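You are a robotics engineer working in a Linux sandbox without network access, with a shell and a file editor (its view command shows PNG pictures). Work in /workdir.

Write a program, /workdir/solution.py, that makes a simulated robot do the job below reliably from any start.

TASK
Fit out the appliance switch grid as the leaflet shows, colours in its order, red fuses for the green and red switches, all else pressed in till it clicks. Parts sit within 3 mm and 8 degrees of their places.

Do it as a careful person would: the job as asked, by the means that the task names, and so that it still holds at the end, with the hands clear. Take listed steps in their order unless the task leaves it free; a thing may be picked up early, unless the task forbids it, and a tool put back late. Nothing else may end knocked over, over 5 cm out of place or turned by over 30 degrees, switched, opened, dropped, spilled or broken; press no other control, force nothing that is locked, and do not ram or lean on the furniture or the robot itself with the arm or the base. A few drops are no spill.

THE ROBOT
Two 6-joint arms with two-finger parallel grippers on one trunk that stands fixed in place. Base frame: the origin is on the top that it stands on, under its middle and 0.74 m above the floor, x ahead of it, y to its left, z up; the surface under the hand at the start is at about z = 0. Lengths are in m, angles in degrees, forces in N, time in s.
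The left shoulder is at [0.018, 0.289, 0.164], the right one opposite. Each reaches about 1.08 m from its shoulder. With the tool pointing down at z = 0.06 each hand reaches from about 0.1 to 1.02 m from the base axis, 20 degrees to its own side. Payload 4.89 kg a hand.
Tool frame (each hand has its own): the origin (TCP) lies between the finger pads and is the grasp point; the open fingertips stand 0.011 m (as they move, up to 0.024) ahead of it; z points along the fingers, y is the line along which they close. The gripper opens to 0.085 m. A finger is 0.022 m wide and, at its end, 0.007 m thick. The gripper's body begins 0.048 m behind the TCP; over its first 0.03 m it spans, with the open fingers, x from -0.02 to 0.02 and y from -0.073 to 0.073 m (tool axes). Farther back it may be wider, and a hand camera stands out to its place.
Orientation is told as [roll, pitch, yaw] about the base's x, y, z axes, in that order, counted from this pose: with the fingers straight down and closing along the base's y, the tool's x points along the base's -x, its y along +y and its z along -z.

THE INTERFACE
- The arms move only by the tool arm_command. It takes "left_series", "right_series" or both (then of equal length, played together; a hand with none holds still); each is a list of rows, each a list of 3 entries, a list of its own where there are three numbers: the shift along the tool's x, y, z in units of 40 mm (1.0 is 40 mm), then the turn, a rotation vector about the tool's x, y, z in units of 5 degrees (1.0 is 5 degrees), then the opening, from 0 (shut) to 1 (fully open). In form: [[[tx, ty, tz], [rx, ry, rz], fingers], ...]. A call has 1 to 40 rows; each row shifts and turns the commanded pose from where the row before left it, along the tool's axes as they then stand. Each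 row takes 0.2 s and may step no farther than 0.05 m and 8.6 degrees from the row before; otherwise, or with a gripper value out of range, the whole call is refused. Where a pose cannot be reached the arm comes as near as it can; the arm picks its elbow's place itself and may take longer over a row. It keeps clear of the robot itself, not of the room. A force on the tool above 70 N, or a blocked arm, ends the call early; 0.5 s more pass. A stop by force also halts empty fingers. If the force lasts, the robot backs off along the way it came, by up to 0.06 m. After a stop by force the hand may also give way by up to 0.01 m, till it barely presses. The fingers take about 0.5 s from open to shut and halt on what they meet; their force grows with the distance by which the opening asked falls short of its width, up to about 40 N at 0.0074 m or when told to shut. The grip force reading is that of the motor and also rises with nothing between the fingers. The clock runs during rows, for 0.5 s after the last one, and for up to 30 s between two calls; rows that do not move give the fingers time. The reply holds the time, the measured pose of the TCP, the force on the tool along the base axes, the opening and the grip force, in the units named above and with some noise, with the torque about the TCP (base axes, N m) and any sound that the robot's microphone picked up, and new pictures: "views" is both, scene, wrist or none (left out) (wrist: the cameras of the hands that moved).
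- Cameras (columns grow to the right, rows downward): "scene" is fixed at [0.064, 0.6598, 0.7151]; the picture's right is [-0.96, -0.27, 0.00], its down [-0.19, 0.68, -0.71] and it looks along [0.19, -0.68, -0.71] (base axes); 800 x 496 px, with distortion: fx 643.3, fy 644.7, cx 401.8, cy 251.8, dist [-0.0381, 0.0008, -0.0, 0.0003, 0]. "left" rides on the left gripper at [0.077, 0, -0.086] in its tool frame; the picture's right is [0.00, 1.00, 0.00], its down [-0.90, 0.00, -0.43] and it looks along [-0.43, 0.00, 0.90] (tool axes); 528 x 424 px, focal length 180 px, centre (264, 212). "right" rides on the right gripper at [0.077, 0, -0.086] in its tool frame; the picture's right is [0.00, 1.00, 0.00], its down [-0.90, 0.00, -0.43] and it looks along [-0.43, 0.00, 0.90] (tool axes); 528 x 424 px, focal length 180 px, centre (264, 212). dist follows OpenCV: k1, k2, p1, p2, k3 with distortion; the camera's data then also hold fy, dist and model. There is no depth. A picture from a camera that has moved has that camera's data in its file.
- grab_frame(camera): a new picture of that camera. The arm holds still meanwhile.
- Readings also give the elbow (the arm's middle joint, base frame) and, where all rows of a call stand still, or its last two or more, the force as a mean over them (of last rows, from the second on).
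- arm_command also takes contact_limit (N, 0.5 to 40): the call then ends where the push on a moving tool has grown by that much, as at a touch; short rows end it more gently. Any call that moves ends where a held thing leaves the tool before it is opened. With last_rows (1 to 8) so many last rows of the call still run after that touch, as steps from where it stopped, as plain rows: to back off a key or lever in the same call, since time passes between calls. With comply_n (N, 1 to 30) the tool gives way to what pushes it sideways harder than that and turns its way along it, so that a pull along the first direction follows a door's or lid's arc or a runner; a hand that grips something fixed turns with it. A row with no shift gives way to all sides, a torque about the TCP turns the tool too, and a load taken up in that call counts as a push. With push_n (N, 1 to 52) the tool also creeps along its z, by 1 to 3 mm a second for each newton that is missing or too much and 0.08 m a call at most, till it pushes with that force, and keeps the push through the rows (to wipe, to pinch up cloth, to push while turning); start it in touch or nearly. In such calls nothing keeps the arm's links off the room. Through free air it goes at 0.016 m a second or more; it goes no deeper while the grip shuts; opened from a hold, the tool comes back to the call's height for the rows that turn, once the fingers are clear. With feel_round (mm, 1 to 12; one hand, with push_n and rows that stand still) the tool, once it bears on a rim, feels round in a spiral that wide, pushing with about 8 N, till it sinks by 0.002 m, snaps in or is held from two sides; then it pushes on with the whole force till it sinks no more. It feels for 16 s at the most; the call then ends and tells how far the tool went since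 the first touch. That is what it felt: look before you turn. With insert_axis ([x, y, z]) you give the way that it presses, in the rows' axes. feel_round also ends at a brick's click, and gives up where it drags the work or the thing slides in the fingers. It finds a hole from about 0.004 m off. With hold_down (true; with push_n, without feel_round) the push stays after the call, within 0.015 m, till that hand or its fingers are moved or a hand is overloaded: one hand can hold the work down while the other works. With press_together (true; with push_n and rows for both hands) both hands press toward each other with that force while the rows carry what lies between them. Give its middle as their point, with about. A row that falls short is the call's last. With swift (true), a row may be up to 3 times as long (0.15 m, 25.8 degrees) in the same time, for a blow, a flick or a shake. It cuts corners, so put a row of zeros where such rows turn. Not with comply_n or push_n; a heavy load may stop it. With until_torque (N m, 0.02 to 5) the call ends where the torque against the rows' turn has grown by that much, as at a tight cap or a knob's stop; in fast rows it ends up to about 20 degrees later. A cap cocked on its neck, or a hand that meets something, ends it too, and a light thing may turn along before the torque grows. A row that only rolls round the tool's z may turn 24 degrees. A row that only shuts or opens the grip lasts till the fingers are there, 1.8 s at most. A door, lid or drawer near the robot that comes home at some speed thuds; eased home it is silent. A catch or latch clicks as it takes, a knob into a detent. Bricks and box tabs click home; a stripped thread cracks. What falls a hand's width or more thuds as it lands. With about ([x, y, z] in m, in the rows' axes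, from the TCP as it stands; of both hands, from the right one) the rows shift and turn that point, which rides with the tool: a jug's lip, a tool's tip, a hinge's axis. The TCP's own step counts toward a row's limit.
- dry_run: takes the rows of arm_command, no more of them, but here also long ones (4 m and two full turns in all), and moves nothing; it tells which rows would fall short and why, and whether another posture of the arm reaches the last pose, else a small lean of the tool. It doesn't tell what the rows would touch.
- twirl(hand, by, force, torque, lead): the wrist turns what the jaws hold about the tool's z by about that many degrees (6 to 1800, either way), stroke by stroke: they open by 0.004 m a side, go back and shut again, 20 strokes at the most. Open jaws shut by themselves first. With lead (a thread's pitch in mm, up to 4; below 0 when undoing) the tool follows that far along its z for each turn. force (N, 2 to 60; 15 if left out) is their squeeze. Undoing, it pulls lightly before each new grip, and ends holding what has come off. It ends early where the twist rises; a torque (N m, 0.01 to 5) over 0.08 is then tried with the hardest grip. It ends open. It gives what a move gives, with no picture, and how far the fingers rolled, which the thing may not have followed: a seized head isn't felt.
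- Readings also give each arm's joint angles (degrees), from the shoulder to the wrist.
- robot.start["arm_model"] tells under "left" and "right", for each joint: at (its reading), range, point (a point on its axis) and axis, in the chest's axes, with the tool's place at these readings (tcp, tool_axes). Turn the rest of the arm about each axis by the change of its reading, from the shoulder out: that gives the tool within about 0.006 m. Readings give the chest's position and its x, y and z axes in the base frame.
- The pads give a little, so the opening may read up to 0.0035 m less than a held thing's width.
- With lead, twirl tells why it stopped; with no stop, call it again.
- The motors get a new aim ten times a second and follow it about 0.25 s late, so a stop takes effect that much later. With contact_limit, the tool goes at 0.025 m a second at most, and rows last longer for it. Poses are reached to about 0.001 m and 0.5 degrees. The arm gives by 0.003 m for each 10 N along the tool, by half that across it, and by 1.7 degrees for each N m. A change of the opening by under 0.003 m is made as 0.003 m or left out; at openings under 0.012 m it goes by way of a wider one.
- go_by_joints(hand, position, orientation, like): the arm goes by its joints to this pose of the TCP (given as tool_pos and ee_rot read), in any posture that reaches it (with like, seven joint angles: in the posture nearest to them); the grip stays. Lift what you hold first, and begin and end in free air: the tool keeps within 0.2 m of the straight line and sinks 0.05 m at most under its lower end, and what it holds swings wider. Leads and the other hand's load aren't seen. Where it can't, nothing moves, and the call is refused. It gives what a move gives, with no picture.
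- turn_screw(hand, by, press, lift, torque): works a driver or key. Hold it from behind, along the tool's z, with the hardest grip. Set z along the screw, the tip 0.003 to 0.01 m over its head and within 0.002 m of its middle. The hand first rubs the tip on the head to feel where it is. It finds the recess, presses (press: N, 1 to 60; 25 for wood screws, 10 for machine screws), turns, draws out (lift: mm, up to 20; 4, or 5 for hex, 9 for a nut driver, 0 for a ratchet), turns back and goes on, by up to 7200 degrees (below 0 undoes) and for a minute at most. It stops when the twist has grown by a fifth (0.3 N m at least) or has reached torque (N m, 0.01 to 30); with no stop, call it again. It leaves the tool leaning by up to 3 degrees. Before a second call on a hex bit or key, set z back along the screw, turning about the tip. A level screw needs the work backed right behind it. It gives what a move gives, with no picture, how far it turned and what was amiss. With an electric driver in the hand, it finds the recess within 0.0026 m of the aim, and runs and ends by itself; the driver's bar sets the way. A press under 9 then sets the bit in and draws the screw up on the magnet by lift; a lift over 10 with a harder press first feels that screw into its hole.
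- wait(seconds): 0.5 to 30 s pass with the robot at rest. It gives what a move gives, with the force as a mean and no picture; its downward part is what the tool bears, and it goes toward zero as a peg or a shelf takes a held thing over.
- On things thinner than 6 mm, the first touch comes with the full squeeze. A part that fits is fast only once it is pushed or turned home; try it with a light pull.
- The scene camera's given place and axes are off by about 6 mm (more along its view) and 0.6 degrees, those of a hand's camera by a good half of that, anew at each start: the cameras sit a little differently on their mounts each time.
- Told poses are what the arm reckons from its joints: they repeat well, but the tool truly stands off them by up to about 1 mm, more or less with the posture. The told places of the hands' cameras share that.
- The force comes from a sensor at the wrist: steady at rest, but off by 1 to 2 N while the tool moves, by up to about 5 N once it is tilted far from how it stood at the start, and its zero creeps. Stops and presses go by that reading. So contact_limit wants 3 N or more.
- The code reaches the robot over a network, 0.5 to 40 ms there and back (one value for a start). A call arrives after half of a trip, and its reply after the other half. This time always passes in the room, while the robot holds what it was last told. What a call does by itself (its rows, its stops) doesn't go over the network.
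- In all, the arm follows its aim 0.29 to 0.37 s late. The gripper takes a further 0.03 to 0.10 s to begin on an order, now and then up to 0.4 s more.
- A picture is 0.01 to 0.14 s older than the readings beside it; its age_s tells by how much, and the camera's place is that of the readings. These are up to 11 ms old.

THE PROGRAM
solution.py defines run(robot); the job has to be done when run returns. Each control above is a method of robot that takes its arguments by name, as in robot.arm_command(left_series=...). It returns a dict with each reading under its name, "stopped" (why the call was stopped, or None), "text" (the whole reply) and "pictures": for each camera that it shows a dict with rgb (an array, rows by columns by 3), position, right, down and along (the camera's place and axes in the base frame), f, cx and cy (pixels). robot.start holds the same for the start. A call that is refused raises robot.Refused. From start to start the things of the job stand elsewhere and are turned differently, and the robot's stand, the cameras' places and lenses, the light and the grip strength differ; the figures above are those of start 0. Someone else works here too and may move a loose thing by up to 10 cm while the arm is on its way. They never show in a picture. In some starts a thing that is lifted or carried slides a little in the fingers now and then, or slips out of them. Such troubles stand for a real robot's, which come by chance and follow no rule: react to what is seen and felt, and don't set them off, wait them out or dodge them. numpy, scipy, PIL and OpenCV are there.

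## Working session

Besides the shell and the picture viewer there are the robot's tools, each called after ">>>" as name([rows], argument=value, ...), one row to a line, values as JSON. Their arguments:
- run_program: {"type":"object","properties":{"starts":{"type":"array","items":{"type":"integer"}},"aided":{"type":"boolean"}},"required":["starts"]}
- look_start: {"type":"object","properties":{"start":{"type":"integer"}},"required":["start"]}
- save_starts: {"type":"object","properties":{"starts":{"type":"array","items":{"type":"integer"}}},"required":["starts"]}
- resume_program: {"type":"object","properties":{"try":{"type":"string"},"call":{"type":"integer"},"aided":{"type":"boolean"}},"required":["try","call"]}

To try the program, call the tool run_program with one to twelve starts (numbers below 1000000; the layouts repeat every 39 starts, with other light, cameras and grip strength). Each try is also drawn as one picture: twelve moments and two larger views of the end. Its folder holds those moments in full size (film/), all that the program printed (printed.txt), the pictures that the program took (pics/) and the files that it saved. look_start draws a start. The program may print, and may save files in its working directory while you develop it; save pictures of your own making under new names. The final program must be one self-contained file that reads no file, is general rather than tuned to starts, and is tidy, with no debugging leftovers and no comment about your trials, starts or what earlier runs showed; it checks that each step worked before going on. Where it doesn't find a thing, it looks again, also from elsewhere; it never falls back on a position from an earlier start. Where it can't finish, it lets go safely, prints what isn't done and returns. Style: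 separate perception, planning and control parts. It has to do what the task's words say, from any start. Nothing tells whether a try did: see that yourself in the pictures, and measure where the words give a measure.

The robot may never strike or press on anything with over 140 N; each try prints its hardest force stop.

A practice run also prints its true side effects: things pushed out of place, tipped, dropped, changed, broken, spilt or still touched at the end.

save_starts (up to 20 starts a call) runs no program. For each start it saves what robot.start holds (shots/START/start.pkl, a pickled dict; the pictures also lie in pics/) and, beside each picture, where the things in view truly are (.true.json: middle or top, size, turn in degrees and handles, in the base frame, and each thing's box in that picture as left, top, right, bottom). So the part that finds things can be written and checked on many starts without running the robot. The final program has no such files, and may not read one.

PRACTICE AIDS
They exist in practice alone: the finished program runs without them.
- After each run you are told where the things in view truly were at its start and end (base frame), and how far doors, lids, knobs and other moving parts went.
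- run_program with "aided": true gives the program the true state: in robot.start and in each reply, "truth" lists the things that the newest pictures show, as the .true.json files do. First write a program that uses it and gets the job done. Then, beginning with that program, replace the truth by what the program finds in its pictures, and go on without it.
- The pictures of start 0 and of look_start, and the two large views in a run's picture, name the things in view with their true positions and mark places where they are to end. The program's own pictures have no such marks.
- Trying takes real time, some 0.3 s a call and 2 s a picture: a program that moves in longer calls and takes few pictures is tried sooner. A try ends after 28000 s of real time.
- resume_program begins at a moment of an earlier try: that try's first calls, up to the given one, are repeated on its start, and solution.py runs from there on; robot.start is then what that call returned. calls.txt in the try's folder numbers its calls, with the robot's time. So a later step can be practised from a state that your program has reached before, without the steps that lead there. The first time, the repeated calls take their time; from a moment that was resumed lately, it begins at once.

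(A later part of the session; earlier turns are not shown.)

```bash
cd /workdir && cat src/c_solids.py src/c_z_kit.py src/d_view.py
```

```text
# ----------------------------------------------------------------------------
# Shapes: things are put together from convex solids, measured in millimetres
# ----------------------------------------------------------------------------

GROUND, DARK, HOLE, WHITE, METAL, WOOD, BRASS, BROWN, BLUE, GREEN, YELLOW, RED = range(12)
COLOUR_NAMES = {BLUE: "blue", GREEN: "green", YELLOW: "yellow", RED: "red", BROWN: "brown"}


@dataclass
class Solid:
    """What lies between two polygons. A round solid has no edges between its sides."""
    rims: np.ndarray
    material: int
    round: bool = False

    def moved(self, T):
        return Solid(apply(T, self.rims), self.material, self.round)

    def planes(self):
        """Outward normal and offset of each side, of the bottom and of the top."""
        lower, upper = self.rims
        sides = unit(np.cross(np.roll(lower, -1, axis=0) - lower, upper - lower))
        up = unit(np.cross(lower[1] - lower[0], lower[2] - lower[1]))
        normals = np.vstack([sides, -up, up])
        return np.column_stack([normals, -dot(normals, np.vstack([lower, lower[0], upper[0]]))])

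    def edges(self):
        """The ends of each edge, the two faces that meet there, and whether they meet smoothly."""
        count = len(self.rims[0])
        for side in range(count):
            yield self.rims[:, side], (side, (side - 1) % count), self.round
            for level in (0, 1):
                yield self.rims[level, [side, (side + 1) % count]], (side, count + level), False


def loft(lower, upper, heights, material, round=False):
    rims = [np.column_stack([outline, np.full(len(outline), z)]) for outline, z in zip((lower, upper), heights)]
    return Solid(np.array(rims) * MM, material, round)


def block(xs, ys, zs, material, chamfer=0.0):
    """A block from ranges; a single number is a width about zero. The chamfer narrows its foot."""
    (x0, x1), (y0, y1) = (sorted(span) if np.ndim(span) else (-span / 2, span / 2) for span in (xs, ys))
    upper = np.array([(x0, y0), (x1, y0), (x1, y1), (x0, y1)], float)
    return loft(upper - chamfer * np.sign(upper - upper.mean(axis=0)), upper, zs, material)


def cylinder(diameter, zs, material, sides=16):
    angles = np.linspace(0, 2 * math.pi, sides, endpoint=False)
    outline = np.column_stack([np.cos(angles), np.sin(angles)]) * diameter / (1 + math.cos(math.pi / sides))
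    return loft(outline, outline, zs, material, round=True)


def moved(solids, T):
    return [solid.moved(T) for solid in solids]


def bounds(solids):
    """The pose and the half sizes of the upright block that holds the solids."""
    corners = np.vstack([solid.rims.reshape(-1, 3) for solid in solids])
    return pose((corners.min(axis=0) + corners.max(axis=0)) / 2), np.ptp(corners, axis=0) / 2


class Shape:
    """Solids made ready for casting rays, with points spread along their edges."""

    def __init__(self, solids, spacing=2.5 * MM):
        self.solids = solids
        planes = [solid.planes() for solid in solids]
        counts = [len(own) for own in planes]
        self.planes, self.first_plane = np.float32(np.vstack(planes)), np.cumsum([0] + counts[:-1])
        self.solid_of_plane = np.repeat(np.arange(len(solids)), counts)
        for index, (solid, own) in enumerate(zip(solids, planes)):
            own[:-2 * solid.round] = index + 2
        materials = np.repeat([solid.material for solid in solids], counts)
        surfaces = np.column_stack([np.round(np.vstack(planes), 5) + 0.0, materials])
        self.surfaces = np.append(np.unique(surfaces, axis=0, return_inverse=True)[1], -1)
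        self.materials = np.append(materials, GROUND)
        samples = []
        for solid, first in zip(solids, self.first_plane):
            for (start, end), faces, smooth in solid.edges():
                count = math.ceil(np.linalg.norm(end - start) / spacing)
                step = (end - start) / count
                samples += [(start + (k + 0.5) * step, step, first + faces, smooth) for k in range(count)]
        self.points, self.steps, self.faces, self.smooth = map(np.array, zip(*samples))

    def cast(self, origins, rays):
        """How many ray lengths away the shape is met, and on which plane; -1 where it is missed."""
        normals, offsets = self.planes[:, :3], self.planes[:, 3:]
        slopes = normals @ np.float32(rays).T + np.float32(1e-12)
        crossings = (normals @ np.float32(origins).T + offsets) / -slopes
        entries = np.where(slopes < 0, crossings, -np.inf)
        entry = np.maximum.reduceat(entries, self.first_plane)
        leave = np.minimum.reduceat(np.where(slopes < 0, np.inf, crossings), self.first_plane)
        entry[(entry > leave) | (entry < 0)] = np.inf
        solid, depth = entry.argmin(axis=0), entry.min(axis=0)
        plane = ((entries == depth) & (self.solid_of_plane[:, None] == solid)).argmax(axis=0)
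        return depth, np.where(np.isfinite(depth), plane, -1)
# ----------------------------------------------------------------------------
# The kit. Each part is modelled about its middle, turned as it sits in the box
# ----------------------------------------------------------------------------

SIGNS = (-1, 1)
COLUMNS = (42, 14, -14, -42)
SWITCH_ROW, FUSE_ROW = -48, 48
BOARD_TOP, DECK, RIM = 12, 48, 52


def lowered(solids, by):
    return moved(solids, pose(-by * MM * Z))


def module_solids(head):
    body = [block(32, 23.2, (0, 3), DARK, chamfer=1.5), block(32, 23.2, (3, 24), DARK)]
    return body + [block(40, 26, (24, 26.8), head), block(30, 21.6, (26.8, 38), head)]


def switch_solids(colour):
    roof = np.array([(-12, 38), (12, 38), (12, 42.4), (0, 44), (-12, 42.4)])
    rocker = loft(roof, roof, (-8.7, 8.7), colour).moved(pose(rotation=turn(X, 90)))
    return lowered(module_solids(WHITE) + [rocker], 22)


def holder_solids():
    screws = [cylinder(5.5, (-16.2, 16.2), BRASS, 6).moved(pose((0, side * 5 * MM, 11 * MM), turn(Y, 90)))
              for side in SIGNS]
    return lowered(module_solids(DARK) + screws + [cylinder(7.8, (38, 38.1), HOLE, 10)], 19)


def plate_solids():
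    borders = [73] + [column + side * 11.5 for column in COLUMNS for side in (1, -1)] + [-73]
    return ([block(58.2, span, (-5, 5), WHITE) for span in zip(borders[::2], borders[1::2])]
            + [block((side * 15.5, side * 29.1), 146, (-5, 5), WHITE) for side in SIGNS])


def fuse_solids(colour):
    return [cylinder(6.3, (-6, 6), colour, 10)] + [cylinder(6.3, span, METAL, 10) for span in ((-11.6, -6), (6, 11.6))]


def cap_solids():
    return [cylinder(15.8, (-9, 8.3), DARK), cylinder(9, (-9.1, -9), HOLE, 10)]


def strip_solids(colours):
    solids = [block(14, 112, (-1, 13), WHITE), block(8, 90, (-13, -1), WHITE)]
    for column, colour in zip(COLUMNS, colours):
        span = (column - 12, column + 12)
        solids += [block((-6.5, -0.5), span, (13, 13.1), colour), block((-7.1, -7), span, (4.3, 12), colour)]
    return solids


def box_solids():
    """The box, about the point on the table under its middle."""
    solids = [block(156, 146, (BOARD_TOP, DECK), METAL), block(43.4, 146, (DECK, RIM), METAL),
              block(9.6, 92, (RIM, RIM + 0.1), HOLE), block((-16, -9), (47, 63), (RIM, RIM + 0.1), RED)]
    for side in SIGNS:
        solids += [block(156, (side * 69.5, side * 73), (DECK, RIM), METAL),
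                   block((side * 74.5, side * 78), 146, (DECK, RIM), METAL)]
    return solids + [block((row - 16.5, row + 16.5), (column - 12.2, column + 12.2), (DECK, DECK + 0.1), HOLE)
                     for row in (SWITCH_ROW, FUSE_ROW) for column in COLUMNS]


def board_solids():
    """The board that holds the box: its corner stops, the fuse rack and the strip's cradle."""
    solids = [block((-90, 170), 560, (0, BOARD_TOP), WOOD), block((-65, -35), (-266, -110), (BOARD_TOP, 22), WOOD)]
    for a, b in itertools.product(SIGNS, SIGNS):
        solids += [block((a * 79, a * 87), (b * 44, b * 81.5), (BOARD_TOP, 26), WOOD),
                   block((a * 49, a * 79), (b * 73.5, b * 81.5), (BOARD_TOP, 26), WOOD),
                   block((130 + a * 5, 130 + a * 13), (b * 23, b * 37), (BOARD_TOP, 21), WOOD)]
    return solids


CARD = pose(MM * Z, turn(Y, -62))
CARD_SIZE = (300, 420)


def leaflet_solids():
    """The leaflet's card, about the middle of its foot, leaning away along x."""
    return moved([block((0, CARD_SIZE[0]), CARD_SIZE[1], (-1, 0), WHITE)], CARD)
# ----------------------------------------------------------------------------
# Perception: pictures
# ----------------------------------------------------------------------------


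@dataclass
class Lens:
    """What has been learnt about one hand camera."""
    mount: np.ndarray = field(default_factory=lambda: np.eye(4))
    gains: np.ndarray = field(default_factory=lambda: np.ones(3))


def sample(image, pixels):
    """Bilinear values of an image at pixel positions of any shape; zero outside."""
    flat = np.float32(pixels.reshape(-1, 2))
    padded = np.concatenate([flat, np.zeros((1024 - len(flat) % 1024, 2), np.float32)]).reshape(-1, 1024, 2)
    values = cv2.remap(image, padded, None, cv2.INTER_LINEAR, borderMode=cv2.BORDER_CONSTANT)
    return values.reshape(-1, *image.shape[2:])[:len(flat)].reshape(pixels.shape[:-1] + image.shape[2:])


def blurred(image, sigma):
    return cv2.GaussianBlur(image, (0, 0), sigma)


class View:
    def __init__(self, picture, side, lens, hand, robot):
        """hand: balls of the camera's own hand, in the tool's frame; robot: all other balls."""
        axes = np.column_stack([picture[key] for key in ("right", "down", "along")])
        self.told = pose(picture["position"], Rotation.from_matrix(axes).as_matrix())
        self.tool = self.told @ inverse(CAMERA_MOUNT)
        self.rgb, self.side, self.lens = picture["rgb"], side, lens
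        self.focal, self.centre = picture["f"], np.float32([picture["cx"], picture["cy"]]) - 0.5
        self.balls = np.vstack([placed(self.tool, hand), robot])
        self.layers = {}

    @property
    def pose(self):
        return self.told @ self.lens.mount

    @property
    def eye(self):
        return self.pose[:3, 3]

    def local(self, points):
        camera = self.pose
        return (points - camera[:3, 3]) @ camera[:3, :3]

    def pixels(self, local):
        return local[..., :2] / np.maximum(local[..., 2:], 1e-4) * self.focal + self.centre

    def project(self, points):
        return self.pixels(self.local(points))

    def sees(self, points):
        return sample(self.clear, self.project(points)) > 0.99

    def layer(self, make, *settings):
        """An image made from this view, kept for further use."""
        if (make, settings) not in self.layers:
            self.layers[make, settings] = make(self, *settings)
        return self.layers[make, settings]

    @property
    def clear(self):
        return self.layer(clear_layer)


def clear_layer(view):
    """1 where the robot does not hide the scene."""
    height, width = view.rgb.shape[:2]
    flat = (np.mgrid[0.5:width:2, 0.5:height:2].T - view.centre) / view.focal
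    rays = np.float32(unit(np.dstack([flat, np.ones(flat.shape[:2])])))
    centres, radii = view.local(view.balls[:, :3]), view.balls[:, 3]
    ahead = (centres[:, 2] > -radii / 2) & (np.linalg.norm(centres, axis=1) > radii)
    cones = centres[ahead] / np.sqrt(dot(centres, centres)[ahead] - radii[ahead] ** 2)[:, None]
    shown = np.float32([(row @ np.float32(cones.T)).max(axis=-1) < 1 for row in rays])
    mask = cv2.resize(shown, (width, height), interpolation=cv2.INTER_NEAREST)
    return cv2.erode(mask, np.ones((5, 5)), borderType=cv2.BORDER_CONSTANT, borderValue=0)


def colour_layer(view):
    return blurred(np.float32(view.rgb * view.lens.gains), 0.6)


def edge_layer(view, blur):
    """Edges of any contrast at about unit strength, as the cosine and sine of twice their direction."""
    if blur:
        return blurred(view.layer(edge_layer, 0), blur) * math.hypot(1, 1.3 * blur)
    colour = view.layer(colour_layer)
    level = blurred(colour.mean(axis=2), 1.5)[..., None] + 25
    across, down = (cv2.Scharr(colour, -1, *order, scale=1 / 32) / level for order in ((1, 0), (0, 1)))
    energy = (across ** 2 + down ** 2).mean(axis=2)
    floor = 0.012 ** 2 + 4 * np.median(energy)
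    directions = np.dstack([(down ** 2 - across ** 2).mean(axis=2), -2 * (across * down).mean(axis=2)])
    return np.float32(directions * (view.clear / (cv2.dilate(energy, np.ones((3, 3))) + floor))[..., None])
```

```bash
cd /workdir && cat src/e_fit.py src/e_g_scene.py
```

```text
# ----------------------------------------------------------------------------
# Perception: fitting shapes to the edges in several views
# ----------------------------------------------------------------------------

CHANCE = 0.2
PROFILE = np.arange(-7.0, 8.0)
FREE = np.array([10 * MM] * 3 + [20.0] * 3)
LEVEL = np.array([10 * MM, 10 * MM, 0.3 * MM, 0.2, 0.2, 20.0])


class Outline:
    """The edge points of a shape that one view would show, for each of a stack of poses."""

    def __init__(self, shape, view, poses, cover=None):
        """cover: a shape, in the base frame, that may stand in the way."""
        self.view, self.count = view, len(poses)
        eyes = apply(inverse(poses), view.eye[None])[:, 0]
        facing = (eyes @ shape.planes[:, :3].T + shape.planes[:, 3] > 0)[:, shape.faces]
        which, index = np.nonzero(np.where(shape.smooth, facing[..., 0] != facing[..., 1], facing.any(axis=-1)))
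        points, steps, origins = shape.points[index], shape.steps[index], eyes[which]
        rays = points - origins
        ranges = np.linalg.norm(rays, axis=1)
        aside = np.cross(rays, steps)
        lengths = np.linalg.norm(aside, axis=1) / ranges ** 2 * view.focal
        aside = unit(aside) * (0.6 * ranges / view.focal)[:, None]
        sides = np.column_stack([shape.cast(origins, rays + sign * aside)[1] for sign in (-1, 1)])
        keep = shape.surfaces[sides[:, 0]] != shape.surfaces[sides[:, 1]]
        keep[keep] = (1 - shape.cast(origins[keep], rays[keep])[0]) * ranges[keep] < 0.4 * MM
        self.which, self.points, self.steps, self.aside = which[keep], points[keep], steps[keep], aside[keep]
        self.materials = shape.materials[sides[keep]]
        self.weights = lengths[keep] * np.where(self.materials[:, 0] == self.materials[:, 1], 0.5, 1.0)
        if cover is not None:
            rays = self.placed(poses)[0] - view.eye
            self.weights *= (1 - cover.cast(view.eye[None], rays)[0]) * ranges[keep] < 1.5 * MM

    def placed(self, poses):
        """Points, steps along the edges and steps across them, in the base frame."""
        own = poses[self.which]
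        turned = np.stack([self.points, self.steps, self.aside], axis=1) @ own[:, :3, :3].transpose(0, 2, 1)
        return turned[:, 0] + own[:, :3, 3], turned[:, 1], turned[:, 2]

    def totals(self, values):
        """Sums of per-point values for each pose."""
        return np.array([np.bincount(self.which, column, self.count) for column in values.reshape(len(values), -1).T]
                        ).T.reshape(self.count, *values.shape[1:])


def edge_response(view, points, steps, blur):
    """How strongly the view shows edges at these points, running along these steps (camera's frame)."""
    pixels = view.pixels(points)
    dx, dy = (steps[..., axis] * points[..., 2] - steps[..., 2] * points[..., axis] for axis in (0, 1))
    edges = sample(view.layer(edge_layer, blur), pixels)
    return (edges[..., 0] * (dx * dx - dy * dy) + edges[..., 1] * 2 * dx * dy) / (dx * dx + dy * dy + 1e-20)


def sweep(shape, views, rotations, places, blur):
    """The length of edge, in pixels, that is found for the shape with each rotation at each place."""
    scores = np.zeros((len(rotations), len(places)))
    poses = np.array([pose(places.mean(axis=0), rotation) for rotation in rotations])
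    for view in views:
        outline = Outline(shape, view, poses)
        points, steps, _ = outline.placed(poses)
        points, steps = np.float32(view.local(points)), np.float32(steps @ view.pose[:3, :3])
        offsets = np.float32((places - places.mean(axis=0)) @ view.pose[:3, :3])
        for turn_index in range(len(rotations)):
            own = outline.which == turn_index
            for first in range(0, len(places), 500):
                response = edge_response(view, points[own] + offsets[first:first + 500, None], steps[own], blur)
                scores[turn_index, first:first + 500] += np.clip(response, 0, 1) @ outline.weights[own]
    return scores


def edge_offsets(outline, poses, reach):
    """How each edge point would have to move to lie on the picture's nearest good edge.

    Returns the points, the way across the edge in pixels per metre, the offsets in pixels and their weights."""
    view = outline.view
    points, _, aside = outline.placed(poses)
    pixels = view.project(points)
    way = view.project(points + aside) - pixels
    spots = pixels[:, None] + PROFILE[:, None] * unit(way)[:, None]
    colours = sample(view.layer(colour_layer), spots)
    slopes = np.linalg.norm(colours[:, 2:] - colours[:, :-2], axis=-1)
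    before, here, after = slopes[:, :-2], slopes[:, 1:-1], slopes[:, 2:]
    contrast = (here / (colours[:, 2:-2].sum(axis=-1) + 75)) ** 2
    offsets = PROFILE[2:-2] + 0.5 * (before - after) / np.minimum(before - 2 * here + after, -1e-6)
    clear = sample(view.clear, spots[:, 2:-2]) > 0.99
    merit = (here >= before) * (here > after) * clear * contrast / (contrast + 0.04 ** 2)
    merit = merit * np.exp(-0.5 * (offsets / reach) ** 2)
    rows, best = np.arange(len(points)), merit.argmax(axis=1)
    scale = np.linalg.norm(way, axis=1) / dot(aside, aside)
    return points, aside * scale[:, None], offsets[rows, best].clip(-6, 6), merit[rows, best] * outline.weights


def nudged(poses, steps):
    """Poses shifted and turned about their origins by rows of six numbers (metres and radians)."""
    result = shifted(poses, steps[..., :3])
    result[..., :3, :3] = Rotation.from_rotvec(steps[..., 3:]).as_matrix() @ poses[..., :3, :3]
    return result


def pose_errors(poses, expected):
    spins = Rotation.from_matrix(poses[..., :3, :3] @ np.swapaxes(expected[..., :3, :3], -1, -2)).as_rotvec()
    return np.concatenate([poses[..., :3, 3] - expected[..., :3, 3], spins], axis=-1)


def firmness(freedom, axes=np.eye(3)):
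    """Turns how far a pose may be off, along and about these axes, into weights that hold it."""
    frame = np.kron(np.eye(2), axes)
    return frame @ np.diag(np.append(freedom[:3], np.radians(freedom[3:])) ** -2.0) @ frame.T


def refine(shape, views, poses, hold, reaches=(3, 2, 1.4, 1, 0.8), cover=None):
    """Draws a stack of poses onto the edges in the views, against the weights that hold them."""
    expected = poses
    for stage, reach in enumerate(reaches):
        if stage % 2 == 0:
            outlines = [Outline(shape, view, poses, cover) for view in views]
        for _ in range(2):
            normal, right = hold + np.zeros((len(poses), 6, 6)), -pose_errors(poses, expected) @ hold
            for outline in outlines:
                points, way, offsets, weights = edge_offsets(outline, poses, reach)
                rows = np.hstack([way, np.cross(points - poses[outline.which, :3, 3], way)])
                weighted = rows * (weights / 10)[:, None]
                normal += outline.totals(weighted[:, :, None] * rows[:, None])
                right += outline.totals(weighted * offsets[:, None])
            poses = nudged(poses, np.linalg.solve(normal, right[..., None])[..., 0])
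    return poses


def support(shape, views, poses, cover=None, blur=0):
    """For each pose: the length of edge that the views bear out, and the length that they should."""
    found, due = np.zeros((2, len(poses)))
    for view in views:
        outline = Outline(shape, view, poses, cover)
        points, steps, _ = outline.placed(poses)
        weights = outline.weights * view.sees(points)
        response = edge_response(view, view.local(points), steps @ view.pose[:3, :3], blur)
        found += outline.totals(weights * np.clip(1.4 * response, 0, 1))
        due += outline.totals(weights)
    return found, due


def calibrate(shape, views, start):
    """Fits a level shape together with how the cameras truly sit on the hands. Returns its pose."""
    lenses = {view.side: view.lens for view in views}
    slots = {side: 6 + 6 * index + np.arange(6) for index, side in enumerate(lenses)}
    holds = [firmness(LEVEL)] + [firmness(np.array([3 * MM] * 3 + [0.5] * 3))] * len(lenses)
    wobble = firmness(np.array([0.4 * MM] * 3 + [0.1] * 3))
    T = start
    outlines = [Outline(shape, view, T[None]) for view in views]
    shifts = grid(*[np.arange(-15, 16, 1.5) * MM] * 2, [0.0]).reshape(-1, 3)
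    for reach in (None, 2.5, 2, 2, 1.5, 1.5, 1, 1, 1, 0.8, 0.8):
        errors = [pose_errors(T, start)] + [pose_errors(lens.mount, np.eye(4)) for lens in lenses.values()]
        normal = block_diag(*holds)
        right = -normal @ np.concatenate(errors)
        for view, outline in zip(views, outlines):
            points, way, offsets, weights = edge_offsets(outline, T[None], reach or 5)
            if reach is None:
                offsets = way @ shifts[sweep(shape, [view], [T[:3, :3]], T[:3, 3] + shifts, 1.0).argmax()]
            rows = np.zeros((len(points), len(right)))
            rows[:, :6] = np.hstack([way, np.cross(points - T[:3, 3], way)])
            own = -np.hstack([way @ view.told[:3, :3], np.cross(points - view.eye, way) @ view.told[:3, :3]])
            rows[:, slots[view.side]] = own
            # Each picture's own small error of place limits how much it can tell.
            weighted = rows * (weights / 10)[:, None]
            shared = np.linalg.solve(wobble + own.T @ weighted[:, slots[view.side]], own.T @ weighted)
            weighted -= weighted[:, slots[view.side]] @ shared
            normal += weighted.T @ rows
            right += weighted.T @ offsets
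        step = np.linalg.solve(normal, right)
        T = nudged(T, step[:6])
        for side, lens in lenses.items():
            lens.mount = nudged(lens.mount, step[slots[side]])
    return T
# ----------------------------------------------------------------------------
# Perception: the board, the leaflet and whatever else lies on the table
# ----------------------------------------------------------------------------

VOXEL = 0.01
VOLUME = ((0.0, 0.8), (-0.9, 0.9), (0.0, 0.28))
HIGHEST_HEAP = 0.175


def find_level(solids, views, xs, ys, yaws, spacing):
    """The best pose for a large thing that stands on the table, and the share of its edges that was found."""
    shape = Shape(solids, spacing)
    rotations, places = [turn(Z, yaw) for yaw in yaws], grid(xs, ys, [0.0]).reshape(-1, 3)
    scores = sweep(shape, views, rotations, places, 2.0).reshape(len(yaws), len(xs), len(ys))
    peaks = np.flatnonzero(scores == ndimage.maximum_filter(scores, 3))
    turns, spots = np.divmod(peaks[np.argsort(-scores.flat[peaks])[:6]], len(places))
    poses = np.array([pose(places[spot], rotations[index]) for index, spot in zip(turns, spots)])
    poses = refine(shape, views, poses, firmness(LEVEL), reaches=(3, 2))
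    found, due = support(shape, views, poses, blur=1.0)
    return levelled(poses[found.argmax()]), (found / (due + 1))[found.argmax()]


def find_board(views):
    solids = box_solids() + board_solids()[:2]
    return find_level(solids, views, np.arange(0.15, 0.45, 0.006), np.arange(-0.25, 0.25, 0.006),
                      range(-12, 13, 3), 25 * MM)


def find_leaflet(views, board):
    return find_level(leaflet_solids(), views, board[0, 3] + np.arange(0.17, 0.45, 0.006),
                      np.arange(-0.4, 0.4, 0.008), range(-20, 21, 2), 25 * MM)


def balance_white(views, leaflet):
    """Sets each camera's gains so that the leaflet's paper comes out neutral."""
    paper = apply(leaflet @ CARD, grid(np.arange(20, 280, 8), np.arange(-190, 190, 8), [0]).reshape(-1, 3) * MM)
    for lens in {view.side: view.lens for view in views}.values():
        colours = np.vstack([sample(view.rgb, view.project(paper[view.sees(paper)]))
                             for view in views if view.lens is lens]).astype(float)
        colours = colours[(colours.min(axis=1) > 60) & (colours.max(axis=1) < 250)]
        if len(colours):
            lens.gains = np.median(colours.mean(axis=1, keepdims=True) / colours, axis=0)
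    for view in views:
        view.layers.clear()


def cloth_layer(view):
    """1 on large patches of a colour that neither the table nor the board has."""
    red, green, blue = np.log(blurred(view.layer(colour_layer), 1.0) + 10).transpose(2, 0, 1)
    strange = np.uint8((blue - red > 0.22) | (green - red > 0.15) | (red - green > 0.5))
    return np.float32(cv2.morphologyEx(strange, cv2.MORPH_CLOSE, np.ones((9, 9))))


def find_cloth(views):
    """For a grid of voxels, the distance to the garments and the like that lie about."""
    axes = [np.arange(low, high, VOXEL) for low, high in VOLUME]
    voxels = grid(*axes)

    def votes(points):
        seen = np.array([view.sees(points) for view in views])
        cloth = np.array([sample(view.layer(cloth_layer), view.project(points)) > 0.1 for view in views])
        return (seen & cloth).sum(axis=0), (seen & ~cloth).sum(axis=0)

    ayes, noes = votes(voxels[:, :, 2])
    covered = ndimage.binary_opening(ayes > 2 * noes, np.ones((5, 5)))
    covered = ndimage.binary_propagation(covered, mask=ndimage.binary_dilation(covered, iterations=2) & (ayes > noes))
    ayes, noes = votes(voxels[covered])
    filled = np.zeros(voxels.shape[:3], bool)
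    filled[covered] = np.logical_and.accumulate((axes[2] < 0.045) | ((ayes > 0) & (noes == 0)), axis=1)
    filled[..., axes[2] > HIGHEST_HEAP] = False
    filled[0, 0, 0] = True
    return (ndimage.distance_transform_edt(~filled) - 0.5) * VOXEL
```

```bash
cd /workdir && cat src/f_space.py src/g_a_looks.py src/h_control.py
```

```text
# ----------------------------------------------------------------------------
# Planning: free space and routes through it
# ----------------------------------------------------------------------------

FAR = 0.04
LINK_SLACK = 0.012
BODY_SLACK = 0.035
TRAVEL_ROOM = 0.014
JOINT_WEIGHTS = np.array([1.0, 1.0, 1.0, 0.6, 0.6, 0.3])


class Obstacles:
    """The table, the cloth on it and a set of blocks, each given by its pose and its half sizes."""

    def __init__(self, blocks, cloth=None):
        self.cloth = cloth
        self.poses = np.array([block[0] for block in blocks]).reshape(-1, 4, 4)
        self.halves = np.array([block[1] for block in blocks]).reshape(-1, 3)
        self.spans = np.einsum("nij,nj->ni", np.abs(self.poses[:, :3, :3]), self.halves)

    def distance(self, centres, radii):
        """For each set of balls in centres, its least distance to anything, up to FAR."""
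        points = centres.reshape(-1, 3)
        reach = np.broadcast_to(radii, centres.shape[:-1]).ravel()
        least = np.minimum(points[:, 2] - reach, FAR)
        if self.cloth is not None:
            voxels = (points - np.array(VOLUME)[:, 0]).T / VOXEL
            least = np.minimum(least, ndimage.map_coordinates(self.cloth, voxels, order=1, mode="nearest") - reach)
        order = np.argsort(points[:, 2] - reach)
        ordered, ordered_reach = points[order], reach[order]
        heights = ordered[:, 2] - ordered_reach
        for T, half, span in zip(self.poses, self.halves, self.spans):
            count = np.searchsorted(heights, T[2, 3] + span[2] + FAR)
            slack = ordered_reach[:count] + FAR
            near = np.flatnonzero((np.abs(ordered[:count, 1] - T[1, 3]) < span[1] + slack)
                                  & (np.abs(ordered[:count, 0] - T[0, 3]) < span[0] + slack))
            if len(near):
                out = np.abs((ordered[near] - T[:3, 3]) @ T[:3, :3]) - half
                gap = np.linalg.norm(np.maximum(out, 0), axis=1) + np.minimum(out.max(axis=1), 0)
                least[order[near]] = np.minimum(least[order[near]], gap - ordered_reach[near])
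        return least.reshape(centres.shape[:-1]).min(axis=-1)


def ball_distance(centres, radii, others, other_radii):
    """For each set of balls in centres, its least distance to the other set, or to its own one of the others."""
    squares = (dot(centres, centres)[..., None] + dot(others, others)[..., None, :]
               - 2 * centres @ np.swapaxes(others, -1, -2))
    return ((np.sqrt(np.maximum(squares, 0)) - other_radii).min(axis=-1) - radii).min(axis=-1)


class Space:
    """The room that one arm has among the obstacles, the robot's body and the other arm."""

    def __init__(self, side, hand, obstacles, other_joints, other_hand):
        self.side, self.hand, self.obstacles = side, hand, obstacles
        other_tool, other_links = forward(other_side(side), other_joints)
        self.body = np.vstack([MAST, np.column_stack([other_links[0], LINK_RADII])])
        self.other_hand = placed(other_tool[0], other_hand)

    def hand_room(self, tools):
        return self.obstacles.distance(apply(tools, self.hand[:, :3]), self.hand[:, 3])

    def room(self, joints):
        """The least clearance of the arm in each posture; negative where it may not go."""
        joints = np.atleast_2d(joints)
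        rooms = np.full(len(joints), -1.0)
        usable = comfortable(joints)
        if not usable.any():
            return rooms
        tools, links = forward(self.side, joints[usable])
        hand, radii = apply(tools, self.hand[:, :3]), self.hand[:, 3]

        def part(first, last):
            chosen = (LINK_OF_BALL >= first) & (LINK_OF_BALL <= last)
            return links[:, chosen], LINK_RADII[chosen]

        body, other_hand = ((balls[:, :3], balls[:, 3]) for balls in (self.body, self.other_hand))
        robot = np.min([ball_distance(hand, radii, *part(PEDESTAL, FOREARM_LINK)), ball_distance(hand, radii, *body),
                        ball_distance(*part(FOREARM_LINK + 1, FLANGE), *part(PEDESTAL, UPPER_LINK)),
                        ball_distance(*part(UPPER_LINK - 1, FLANGE), *body),
                        ball_distance(*part(UPPER_LINK - 1, FLANGE), *other_hand)], axis=0)
        rooms[usable] = np.min([self.obstacles.distance(hand, radii), ball_distance(hand, radii, *other_hand),
                                self.obstacles.distance(*part(UPPER_LINK, FLANGE)) - LINK_SLACK,
                                4 * (robot - BODY_SLACK)], axis=0)
        return rooms

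    def line_room(self, start, end):
        """The least clearance on the straight way between two tool poses."""
        length, angle = difference(start, end)
        joints = joints_for(self.side, blend(start, end, max(1, math.ceil(length / 0.006), math.ceil(angle / 4))))
        return self.room(joints).min() if np.all(np.abs(np.diff(joints, axis=0)) < 20) else -1.0

    def route(self, start, goal, random):
        """Postures that lead from start to goal by straight moves of the joints, or None."""
        end_rooms = self.room([start, goal])
        nodes = [start, goal]
        for tries in (0, 25, 70, 150):
            nodes += self._waypoints(start, goal, tries, random)
            postures = np.array(nodes)
            costs = cdist(postures * JOINT_WEIGHTS, postures * JOINT_WEIGHTS) + 12
            for _ in range(1 + tries // 2):
                previous = dijkstra(costs, indices=1, return_predecessors=True)[1]
                path = [0]
                while path[-1] > 1 or len(path) == 1:
                    path.append(previous[path[-1]])
                if path[-1] < 0:
                    break
                blocked = [(a, b) for a, b in zip(path, path[1:]) if not self._passable(postures, a, b, end_rooms)]
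                if not blocked:
                    return postures[path[1:]]
                for a, b in blocked:
                    costs[a, b] = costs[b, a] = 0
        return None

    def _passable(self, postures, a, b, end_rooms):
        change = np.abs((postures[b] - postures[a]) * JOINT_WEIGHTS).max()
        share = np.linspace(0, 1, math.ceil(change / 1.2) + 2)
        needed = np.full(len(share), TRAVEL_ROOM)
        for node, away in ((a, share), (b, 1 - share)):
            if node < 2:
                needed = np.minimum(needed, max(end_rooms[node], -0.02) + (away * change - 1) * MM)
                needed[away * change < 3 * (end_rooms[node] < 0)] = -np.inf
        joints = postures[a] + share[:, None] * (postures[b] - postures[a])
        return all(np.all(self.room(joints[first::4]) >= needed[first::4]) for first in (2, 0, 1, 3))

    def _waypoints(self, start, goal, count, random):
        if count == 0:
            return []
        ends = forward(self.side, [start, goal])[0]
        raised = np.concatenate([shifted(ends, Z * rise) for rise in (0.04, 0.09, 0.2)])
        spread = random.normal(size=(count, 6)) * random.uniform(3, 10 + count / 3, (count, 1))
        joints = np.vstack([joints_for(self.side, raised), PARKED,
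                            start + random.random((count, 1)) * (goal - start) + spread])
        return list(joints[self.room(joints) > TRAVEL_ROOM])


# ----------------------------------------------------------------------------
# Planning: where to look from
# ----------------------------------------------------------------------------

LOOK_ROOM = 0.012
OVERVIEWS = (((0.45, 0.52, 0.32), 0), ((0.33, 0.32, 0.32), 0), ((0.5, 0.22, 0.32), 0), ((0.33, 0.08, 0.32), 0),
             ((0.36, 0.0, 0.32), -22))


def free_space(side, obstacles, hand):
    return Space(side, hand, obstacles, PARKED, hand_balls(85))


def overview_stations(shift):
    """High postures, clear of anything on the table, that show all of it between them."""
    return [(side, joints_for(side, pose((place + shift) * MIRROR[side], tool_axes(0, pitch)))[0])
            for side in SIDES for place, pitch in OVERVIEWS]


def tools_at(eyes, yaws, pitches):
    """All tool poses with these turns that put the camera at one of these places."""
    axes = np.array([tool_axes(yaw, pitch) for yaw in yaws for pitch in pitches])
    tools = np.tile(np.eye(4), (len(eyes), len(axes), 1, 1))
    tools[..., :3, :3], tools[..., :3, 3] = axes, eyes[:, None] - axes @ CAMERA_PLACE
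    return tools.reshape(-1, 4, 4)


def sight(tools, targets):
    """How well the camera shows each target from each tool pose, and along which direction."""
    cameras = tools @ CAMERA_MOUNT
    rays = targets - cameras[:, None, :3, 3]
    local = rays @ cameras[:, :3, :3]
    across, down = (local[..., axis] / np.maximum(local[..., 2], 1e-4) for axis in (0, 1))
    framed = (np.abs(across) < 1.2) & (down > -0.95) & (down < 0.03)
    steep = -unit(rays)[..., 2] > 0.6
    return framed * steep * np.minimum(0.2 / np.linalg.norm(rays, axis=-1), 1.25) ** 2, unit(rays)


def choose_stations(spaces, tools, targets, count, known=(), cover=None):
    """Picks postures till each target is shown about count times, from unlike directions.

    spaces: the free space of each arm that may look; known: views that are there already."""
    options = [(side, joints_for(side, tools)) for side in spaces]
    usable = np.array([comfortable(joints) for _, joints in options])
    quality, directions = sight(tools, targets)
    novelty, wanted = np.ones_like(quality), np.full(len(targets), float(count))

    def note(tool):
        shown, along = (values[0] for values in sight(tool[None], targets))
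        wanted[:] -= np.minimum(1.5 * shown, 1)
        np.minimum(novelty, np.where(shown > 0.4, np.linalg.norm(directions - along, axis=-1) / 0.7, 1), out=novelty)

    for view in known:
        note(view.tool)
    stations = []
    for _ in range(400):
        gains = (quality * novelty) @ np.clip(wanted, 0, 2) * usable.any(axis=0)
        best = gains.argmax()
        if gains[best] < 0.2 + 0.02 * len(targets):
            break
        if cover is not None:
            eye = apply(tools[best], CAMERA_PLACE)
            hidden = (cover.cast(eye[None], targets - eye)[0] < 1) & (quality[best] > 0)
            if hidden.any():
                quality[best, hidden] = 0
                continue
        able = [(side, joints[best]) for (side, joints), reaches in zip(options, usable[:, best])
                if reaches and spaces[side].room(joints[best])[0] > LOOK_ROOM]
        usable[:, best] = False
        if able:
            stations.append(min(able, key=lambda station: np.abs(station[1] - PARKED) @ JOINT_WEIGHTS))
            note(tools[best])
    return stations


def survey_stations(spaces, low, high, count=4, known=()):
    """Low postures that show the table between two corners from several sides."""
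    targets = grid(*(np.arange(a, b, 0.035) for a, b in zip(low, high)), [0.02]).reshape(-1, 3)
    eyes = grid(*(np.arange(a - 0.04, b + 0.05, 0.045) for a, b in zip(low, high)), [0.205]).reshape(-1, 3)
    return choose_stations(spaces, tools_at(eyes, range(0, 360, 45), [0]), targets, count, known)


def calibration_stations(space, board):
    """Postures that show the box with the hand turned all ways."""
    stations = []
    for yaw in range(0, 360, 72):
        tools = [pose(board[:3, 3] + (0, 0, height) + ahead * turn(Z, yaw + more) @ X, tool_axes(yaw + more))
                 for height in (0.16, 0.2) for more in (0, 18, -18, 36) for ahead in (0.04, 0.07)]
        joints = joints_for(space.side, tools)
        stations += [(space.side, posture) for posture in joints[space.room(joints) > LOOK_ROOM][:1]]
    return stations
# ----------------------------------------------------------------------------
# Control: turning poses into rows, and keeping track of what the arms tell
# ----------------------------------------------------------------------------

ROWS_PER_CALL = 40
ROW_SHIFT, ROW_TURN = 0.04, 5.0


class Trouble(Exception):
    """A step did not come out as planned."""


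class Arm:
    def __init__(self, rig, side):
        self.rig, self.side = rig, side
        self.opening = FULL_GAP
        self.aim = None
        self.load = None
        self.grasp = None

    def read(self, reply):
        roll, pitch, yaw = reply[self.side + "_ee_rot"]
        self.tool = pose(reply[self.side + "_tool_pos"], tool_axes(yaw, pitch, roll))
        self.joints = np.delete(reply[self.side + "_joint angles"], 2)
        self.gap = reply[self.side + "_finger_gap"]
        self.force = np.array(reply[self.side + "_ft_force"])

    def links(self):
        return np.column_stack([forward(self.side, self.joints)[1][0], LINK_RADII])

    def hand(self):
        return hand_balls(round(min(self.gap, FULL_GAP) / MM))

    def bulk(self):
        """Balls of the hand and of what it holds, in the tool's frame."""
        if self.load is None:
            return self.hand()
        return np.vstack([placed(self.grasp, self.load.kind.balls), self.hand()])

    def rows(self, poses):
        """Rows that lead the commanded pose through these poses."""
        steps = inverse(np.array([self.aim, *poses[:-1]])) @ np.array(poses)
        turns = Rotation.from_matrix(steps[:, :3, :3]).as_rotvec(degrees=True)
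        return [[list(step[:3, 3] / ROW_SHIFT), list(spin / ROW_TURN), min(self.opening / FULL_GAP, 1.0)]
                for step, spin in zip(steps, turns)]

    def play(self, poses, picture=False, rehearse=False, **options):
        """Runs through the poses, one a row. Returns the last reply; a stop ends the run."""
        for first in range(0, len(poses), ROWS_PER_CALL):
            part = poses[first:first + ROWS_PER_CALL]
            series = {self.side + "_series": self.rows(part)}
            if rehearse and "fall short" in self.rig.robot.dry_run(**series)["text"]:
                raise Trouble("the arm cannot follow the way")
            if picture and first + ROWS_PER_CALL >= len(poses):
                options["views"] = "wrist"
            reply = self.rig.robot.arm_command(**series, **options)
            self.rig.read(reply)
            distance, angle = difference(part[-1], self.tool)
            on_aim = distance < 1.2 * MM and angle < 0.7 and not reply["stopped"] and "push_n" not in options
            self.aim = blend(part[-1], self.tool, 3)[0] if on_aim else self.tool
            if reply["stopped"]:
                break
        return reply

    def follow(self, postures, picture=False):
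        """Moves the joints straight from one posture to the next."""
        poses, start = [], self.joints
        for goal in postures:
            share = np.linspace(0, 1, 60)
            tools = forward(self.side, start + share[:, None] * (goal - start))[0]
            effort = np.cumsum([0] + [max(d / 0.04, a / 7.5) + 1e-6 for d, a in map(difference, tools, tools[1:])])
            eased = np.linspace(-0.5, effort[-1] + 0.5, math.ceil(effort[-1]) + 2)[1:]
            poses += list(forward(self.side, start + np.interp(eased, effort, share)[:, None] * (goal - start))[0])
            poses.append(poses[-1])
            start = goal
        self._expect(self.play(poses + poses[-1:], picture, rehearse=True), poses[-1])

    def line(self, goal, step=0.02, picture=False, **options):
        """Moves the tool straight to a pose and lets it settle there."""
        distance, angle = difference(self.aim, goal)
        poses = list(blend(self.aim, goal, max(1, math.ceil(distance / step), math.ceil(angle / 6))))
        return self.play(poses + [goal] * (1 + picture), picture, **options)

    def move(self, goal, step=0.02, picture=False, **options):
        self._expect(self.line(goal, step, picture, **options), goal)

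    def hold_still(self, count=3, **options):
        return self.play([self.aim] * count, **options)

    def set_gap(self, gap):
        self.opening = gap
        return self.hold_still(1)

    def _expect(self, reply, goal):
        distance, angle = difference(self.tool, goal)
        if reply["stopped"] or distance > 4 * MM or angle > 2.5:
            raise Trouble(reply["stopped"] or "the arm fell short")


class Rig:
    """Both arms and their cameras."""

    def __init__(self, robot):
        self.robot = robot
        self.arms = {side: Arm(self, side) for side in SIDES}
        self.lenses = {side: Lens() for side in SIDES}
        self.random = np.random.default_rng(0)
        self.view = None
        self.read(robot.start)
        for arm in self.arms.values():
            arm.aim = arm.tool

    def read(self, reply):
        for arm in self.arms.values():
            arm.read(reply)
        for side in set(SIDES) & set(reply["pictures"]):
            own, other = self.arms[side], self.arms[other_side(side)]
            robot = [MAST, own.links()[:-3], other.links(), placed(other.tool, other.hand())]
            self.view = View(reply["pictures"][side], side, self.lenses[side], own.hand()[:-2], np.vstack(robot))

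    def snapshot(self, side):
        self.read(self.robot.grab_frame(camera=side))
        return self.view

    def travel(self, side, joints, obstacles, picture=False, park=True):
        """Takes one arm to a posture by a free route, with the other arm parked first."""
        arm, other = self.arms[side], self.arms[other_side(side)]
        if park and np.abs(other.joints - PARKED).max() > 3:
            self.travel(other.side, PARKED, obstacles, park=False)
        route = Space(side, arm.bulk(), obstacles, other.joints, other.bulk()).route(arm.joints, joints, self.random)
        if route is None:
            raise Trouble("there is no free way")
        arm.follow(route, picture)
        return self.view

    def tour(self, stations, obstacles):
        """Takes a picture at each of these sides and postures, in a short order."""
        views, stations = [], list(stations)
        while stations:
            side, joints = stations.pop(np.argmin([self.effort(*station) for station in stations]))
            views.append(self.travel(side, joints, obstacles, picture=True))
        return views

    def effort(self, side, joints):
        """A measure of how far the arms have to go till one of them has this posture."""
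        changes = np.array([joints - self.arms[side].joints, PARKED - self.arms[other_side(side)].joints])
        return np.linalg.norm(changes * JOINT_WEIGHTS, axis=1) @ (1, 3)
```

```bash
cd /workdir && cat dev/lib.py dev/truths.py dev/e15.py dev/e15b.py; ls runs shots | head -120
```

```text
import glob,pickle,sys,time,os,json
os.environ.setdefault('OMP_NUM_THREADS','1'); os.environ.setdefault('OPENBLAS_NUM_THREADS','1')
sys.path.insert(0,'/workdir/dev')
for f in sorted(glob.glob('/workdir/src/*.py')): exec(compile(open(f).read(),f,'exec'))
cv2.setNumThreads(1)
np.set_printoptions(suppress=True,linewidth=200,precision=4)
import truths
def robot_balls(side,joints,gaps):
    out=[MAST]
    for s in SIDES:
        T,l=forward(s,joints[s]); out.append(np.c_[l[0],LINK_RADII][:-3 if s==side else None])
        if s!=side: out.append(placed(T[0],hand_balls(round(gaps[s]*1000))))
    return np.vstack(out)
def load_views(run):
    L=pickle.load(open(glob.glob(f'/workdir/runs/{run}/views.pkl')[0],'rb')); lens={s:Lens() for s in SIDES}
    V=[]
    for d in L:
        v=View(d['picture'],d['side'],lens[d['side']],hand_balls(round(d['gaps'][d['side']]*1000))[:-2],robot_balls(d['side'],d['joints'],d['gaps'])); v.log=d; V.append(v)
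    return V
def png_views(pattern,mounts=None,gap=85):
    lens={s:Lens() for s in SIDES}; V=[]
    for s,m in (mounts or {}).items(): lens[s].mount=pose(np.array(m[:3])*MM,Rotation.from_rotvec(m[3:],degrees=True).as_matrix())
    for f in sorted(glob.glob(pattern)):
        side=f[:-4].split('_')[-1]
        if side=='scene': continue
        d=json.load(open(f[:-3]+'json')); d['rgb']=cv2.imread(f)[...,::-1].copy()
        v=View(d,side,lens[side],hand_balls(gap)[:-2],MAST); v.name=f.split('/')[-1][:-4]; V.append(v)
    return V
def tile(ims,cols,out='/workdir/view/a.png',scale=1):
    h=max(i.shape[0] for i in ims); w=max(i.shape[1] for i in ims)
    ims=[np.pad(i if i.ndim==3 else np.dstack([i]*3),((0,h-i.shape[0]+2),(0,w-i.shape[1]+2),(0,0))).clip(0,255).astype(np.uint8) for i in ims]
    while len(ims)%cols: ims.append(ims[0]*0)
    im=np.vstack([np.hstack(ims[k:k+cols]) for k in range(0,len(ims),cols)])
    if scale!=1: im=cv2.resize(im,None,fx=scale,fy=scale,interpolation=cv2.INTER_AREA if scale<1 else cv2.INTER_CUBIC)
    cv2.imwrite(out,im[...,::-1])
def label(im,t,col=(255,255,0)):
    im=np.ascontiguousarray(im.clip(0,255).astype(np.uint8)); cv2.putText(im,str(t),(2,12),0,0.42,col,1); return im
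def overlay(view,items,zoom=2,box=None,gamma=0.8,margin=8,size=None,lines=False):
    """items: (shape,pose[,colour]); box: crop x0,y0,x1,y1 or 'auto'"""
    P=[]
    for it in items:
        o=Outline(it[0],view,it[1][None]); p,s,_=o.placed(it[1][None]); ok=view.local(p)[:,2]>0.005
        P.append((view.project(p[ok]),view.project(p[ok]-s[ok]/2),view.project(p[ok]+s[ok]/2),it[2] if len(it)>2 else (0,255,0)))
    if box=='auto':
        q=P[0][0]; q=q[(q[:,0]>0)&(q[:,0]<528)&(q[:,1]>0)&(q[:,1]<424)]
        if not len(q): return np.zeros((10,10,3))
        box=(max(0,int(q[:,0].min())-margin),max(0,int(q[:,1].min())-margin),min(528,int(q[:,0].max())+margin),min(424,int(q[:,1].max())+margin))
    x0,y0,x1,y1=box or (0,0,528,260)
    if size: zoom=max(1,int(size/max(x1-x0,y1-y0))) if size>=2*max(x1-x0,y1-y0) else size/max(x1-x0,y1-y0)
    im=np.uint8(255*(np.clip(view.rgb*view.lens.gains,0,255)[y0:y1,x0:x1]/255.)**gamma); im=cv2.resize(im,None,fx=zoom,fy=zoom,interpolation=cv2.INTER_CUBIC)
    f=lambda q:tuple(int(v) for v in np.clip(np.round(((q-(x0,y0)+0.5)*zoom-0.5)*16),-1e6,1e6))
    for p,a,b,c in P:
        for q,qa,qb in zip(p,a,b):
            if lines: cv2.line(im,f(qa),f(qb),c,1,cv2.LINE_AA,4)
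            else: cv2.circle(im,f(q),10,c,-1,cv2.LINE_AA,4)
    return im
def numbers(T): return np.round(np.r_[T[:3,3]*1000,Rotation.from_matrix(T[:3,:3]).as_rotvec(degrees=True)],2)
def box_truth(s):
    T=truths.load(s%39)
    pl=[t['centre'] for t in T if t['name']=='cover plate']; f=[t['centre'] for t in T if t['name'].endswith(' fuse')]
    if len(pl)==2: return np.array([pl[0][0]-0.12,(pl[0][1]+pl[1][1])/2])
    c=pl[0] if pl else None
    if c: return np.array([c[0]-0.12,c[1]-0.2 if c[1]>0.1 else c[1]+0.2])
    return np.array([f[0][0]+0.05,max(c[1] for c in f)+0.125])
M14={'left':[1.44,3.22,0.53,-0.18,-0.25,0.01],'right':[0.33,-0.45,-1.02,-0.25,0.21,0.12]}
def survey_data(s,run='015'):
    """calibrated views of a survey run, cached"""
    name=f'{run}_start{s}' if os.path.exists(f'/workdir/runs/{run}_start{s}') else glob.glob(f'/workdir/runs/*_start{s}')[-1].split('/')[-1]
    V=load_views(name); f=f'/workdir/runs/{name}/cache.pkl'
    if not os.path.exists(f):
        B,q=find_board(V[:10]); L,ql=find_leaflet(V[:10],B); balance_white(V[:10],L)
        sh=Shape(box_solids()+board_solids()[:2],5*MM)
        VB=[v for v in V if v.sees(apply(B,np.array([(x,y,.05) for x in(-.05,.05) for y in(-.05,.05)]))).sum()>=3 and np.linalg.norm(v.eye-B[:3,3])<0.45]
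        B=calibrate(sh,VB,B); L=levelled(refine(Shape(leaflet_solids(),8*MM),V,L[None],firmness(LEVEL/30*(30,30,1,1,1,30)))[0])
        pickle.dump((B,L,{v.side:(v.lens.mount,v.lens.gains) for v in V}),open(f,'wb'))
    B,L,M=pickle.load(open(f,'rb'))
    for v in V: v.lens.mount,v.lens.gains=M[v.side]; v.layers.clear()
    return V,B,L
SETS=[78,79,92,93,94,98,99,103,104,115]
import json,glob,sys
def load(s):
    T={}
    for c in ('scene','left','right'):
        d=json.load(open(f'shots/{s}/pics/000_{c}.true.json'))
        for t in d['things']:
            T[(t['name'],tuple(t['centre']))]=t
    return list(T.values())
if __name__=='__main__':
    for s in map(int,sys.argv[1:]):
        print('---',s)
        for t in sorted(load(s),key=lambda t:t['name']):
            print(' ',t['name'],t['centre'],t['size'],t['yaw'],t['tilt'],t['foot_top_z'],{k:v for k,v in t.items() if k not in('name','centre','size','yaw','tilt','foot_top_z','box')} or '')
import pickle,time
def run(robot):
    rig=Rig(robot); LOG=[]
    old=rig.read
    def read(reply):
        old(reply)
        for side in set(SIDES)&set(reply['pictures']): LOG.append(dict(picture=reply['pictures'][side],side=side,joints={k:a.joints for k,a in rig.arms.items()},gaps={k:a.gap for k,a in rig.arms.items()}))
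    rig.read=read
    try:
        for a in rig.arms.values(): a.move(shifted(a.aim,Z*(0.38-a.aim[2,3])))
        V=rig.tour(overview_stations(np.zeros(3)),Obstacles([(pose((0.6,0,0.135)),(0.33,0.9,0.135))]))
        B,q=find_board(V); L,ql=find_leaflet(V,B); balance_white(V,L); C=find_cloth(V)
        ob=Obstacles([(B@pose((0.06,0,0.035)),(0.25,0.4,0.04)),(L@CARD@pose((0.15,0,-0.05)),(0.155,0.215,0.055))],C)
        sp={s:free_space(s,ob,hand_balls(85)) for s in SIDES}
        st=[x for s in SIDES for x in calibration_stations(sp[s],B)]; n=len(st)
        class K:
            def __init__(k,x): k.tool=forward(*x)[0][0]
        t=time.time(); more=survey_stations(sp,B[:2,3]+(-0.17,-0.36),(L[0,3]+0.01,B[1,3]+0.36),4,[K(x) for x in st]); t=time.time()-t
        pickle.dump([forward(*x)[0][0] for x in st],open('calib.pkl','wb'))
        rig.tour(st+more,ob)
        print(n,len(more),round(t,1))
    finally:
        pickle.dump(LOG,open('views.pkl','wb'))
import pickle,time
def run(robot):
    rig=Rig(robot); LOG=[]
    old=rig.read
    def read(reply):
        old(reply)
        for side in set(SIDES)&set(reply['pictures']): LOG.append(dict(picture=reply['pictures'][side],side=side,joints={k:a.joints for k,a in rig.arms.items()},gaps={k:a.gap for k,a in rig.arms.items()}))
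    rig.read=read
    of=Arm.follow
    def follow(self,postures,picture=False):
        try: of(self,postures,picture)
        except Trouble:
            print(self.side,self.joints,np.round(postures).tolist(),TEXT[-1][:700]); raise
    Arm.follow=follow
    TEXT=[]
    class R:
        start=robot.start
        def __getattr__(s,n): return getattr(robot,n)
        def dry_run(s,**k):
            r=robot.dry_run(**k); TEXT.append(r['text']); return r
    rig.robot=R()
    try:
        for a in rig.arms.values(): a.move(shifted(a.aim,Z*(0.38-a.aim[2,3])))
        V=rig.tour(overview_stations(np.zeros(3)),Obstacles([(pose((0.6,0,0.135)),(0.33,0.9,0.135))]))
        B,q=find_board(V); L,ql=find_leaflet(V,B); balance_white(V,L); C=find_cloth(V)
        ob=Obstacles([(B@pose((0.06,0,0.035)),(0.25,0.4,0.04)),(L@CARD@pose((0.15,0,-0.05)),(0.155,0.215,0.055))],C)
        sp={s:free_space(s,ob,hand_balls(85)) for s in SIDES}
        st=[x for s in SIDES for x in calibration_stations(sp[s],B)]; n=len(st)
        class K:
            def __init__(k,x): k.tool=forward(*x)[0][0]
        t=time.time(); more=survey_stations(sp,B[:2,3]+(-0.17,-0.36),(L[0,3]+0.01,B[1,3]+0.36),4,[K(x) for x in st]); t=time.time()-t
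        pickle.dump([forward(*x)[0][0] for x in st],open('calib.pkl','wb'))
        rig.tour(st+more,ob)
        print(n,len(more),round(t,1))
    finally:
        pickle.dump(LOG,open('views.pkl','wb'))
runs:
002_start1
004_start0
005_start1
006_start1
007_start1
008_start1
009_start14
010_start14
011_start4
012_start4
013_start14
014_start40
014_start41
014_start42
014_start43
014_start44
014_start45
014_start46
014_start47
014_start48
014_start49
014_start50
014_start51
015_start103
015_start104
015_start106
015_start115
015_start78
015_start79
015_start81
015_start92
015_start93
015_start94
015_start98
015_start99
016_start81

shots:
0
1
10
11
12
13
14
15
16
17
18
19
2
20
21
22
23
24
25
26
27
28
29
3
30
31
32
33
34
35
36
37
38
39
4
5
6
7
8
9
```

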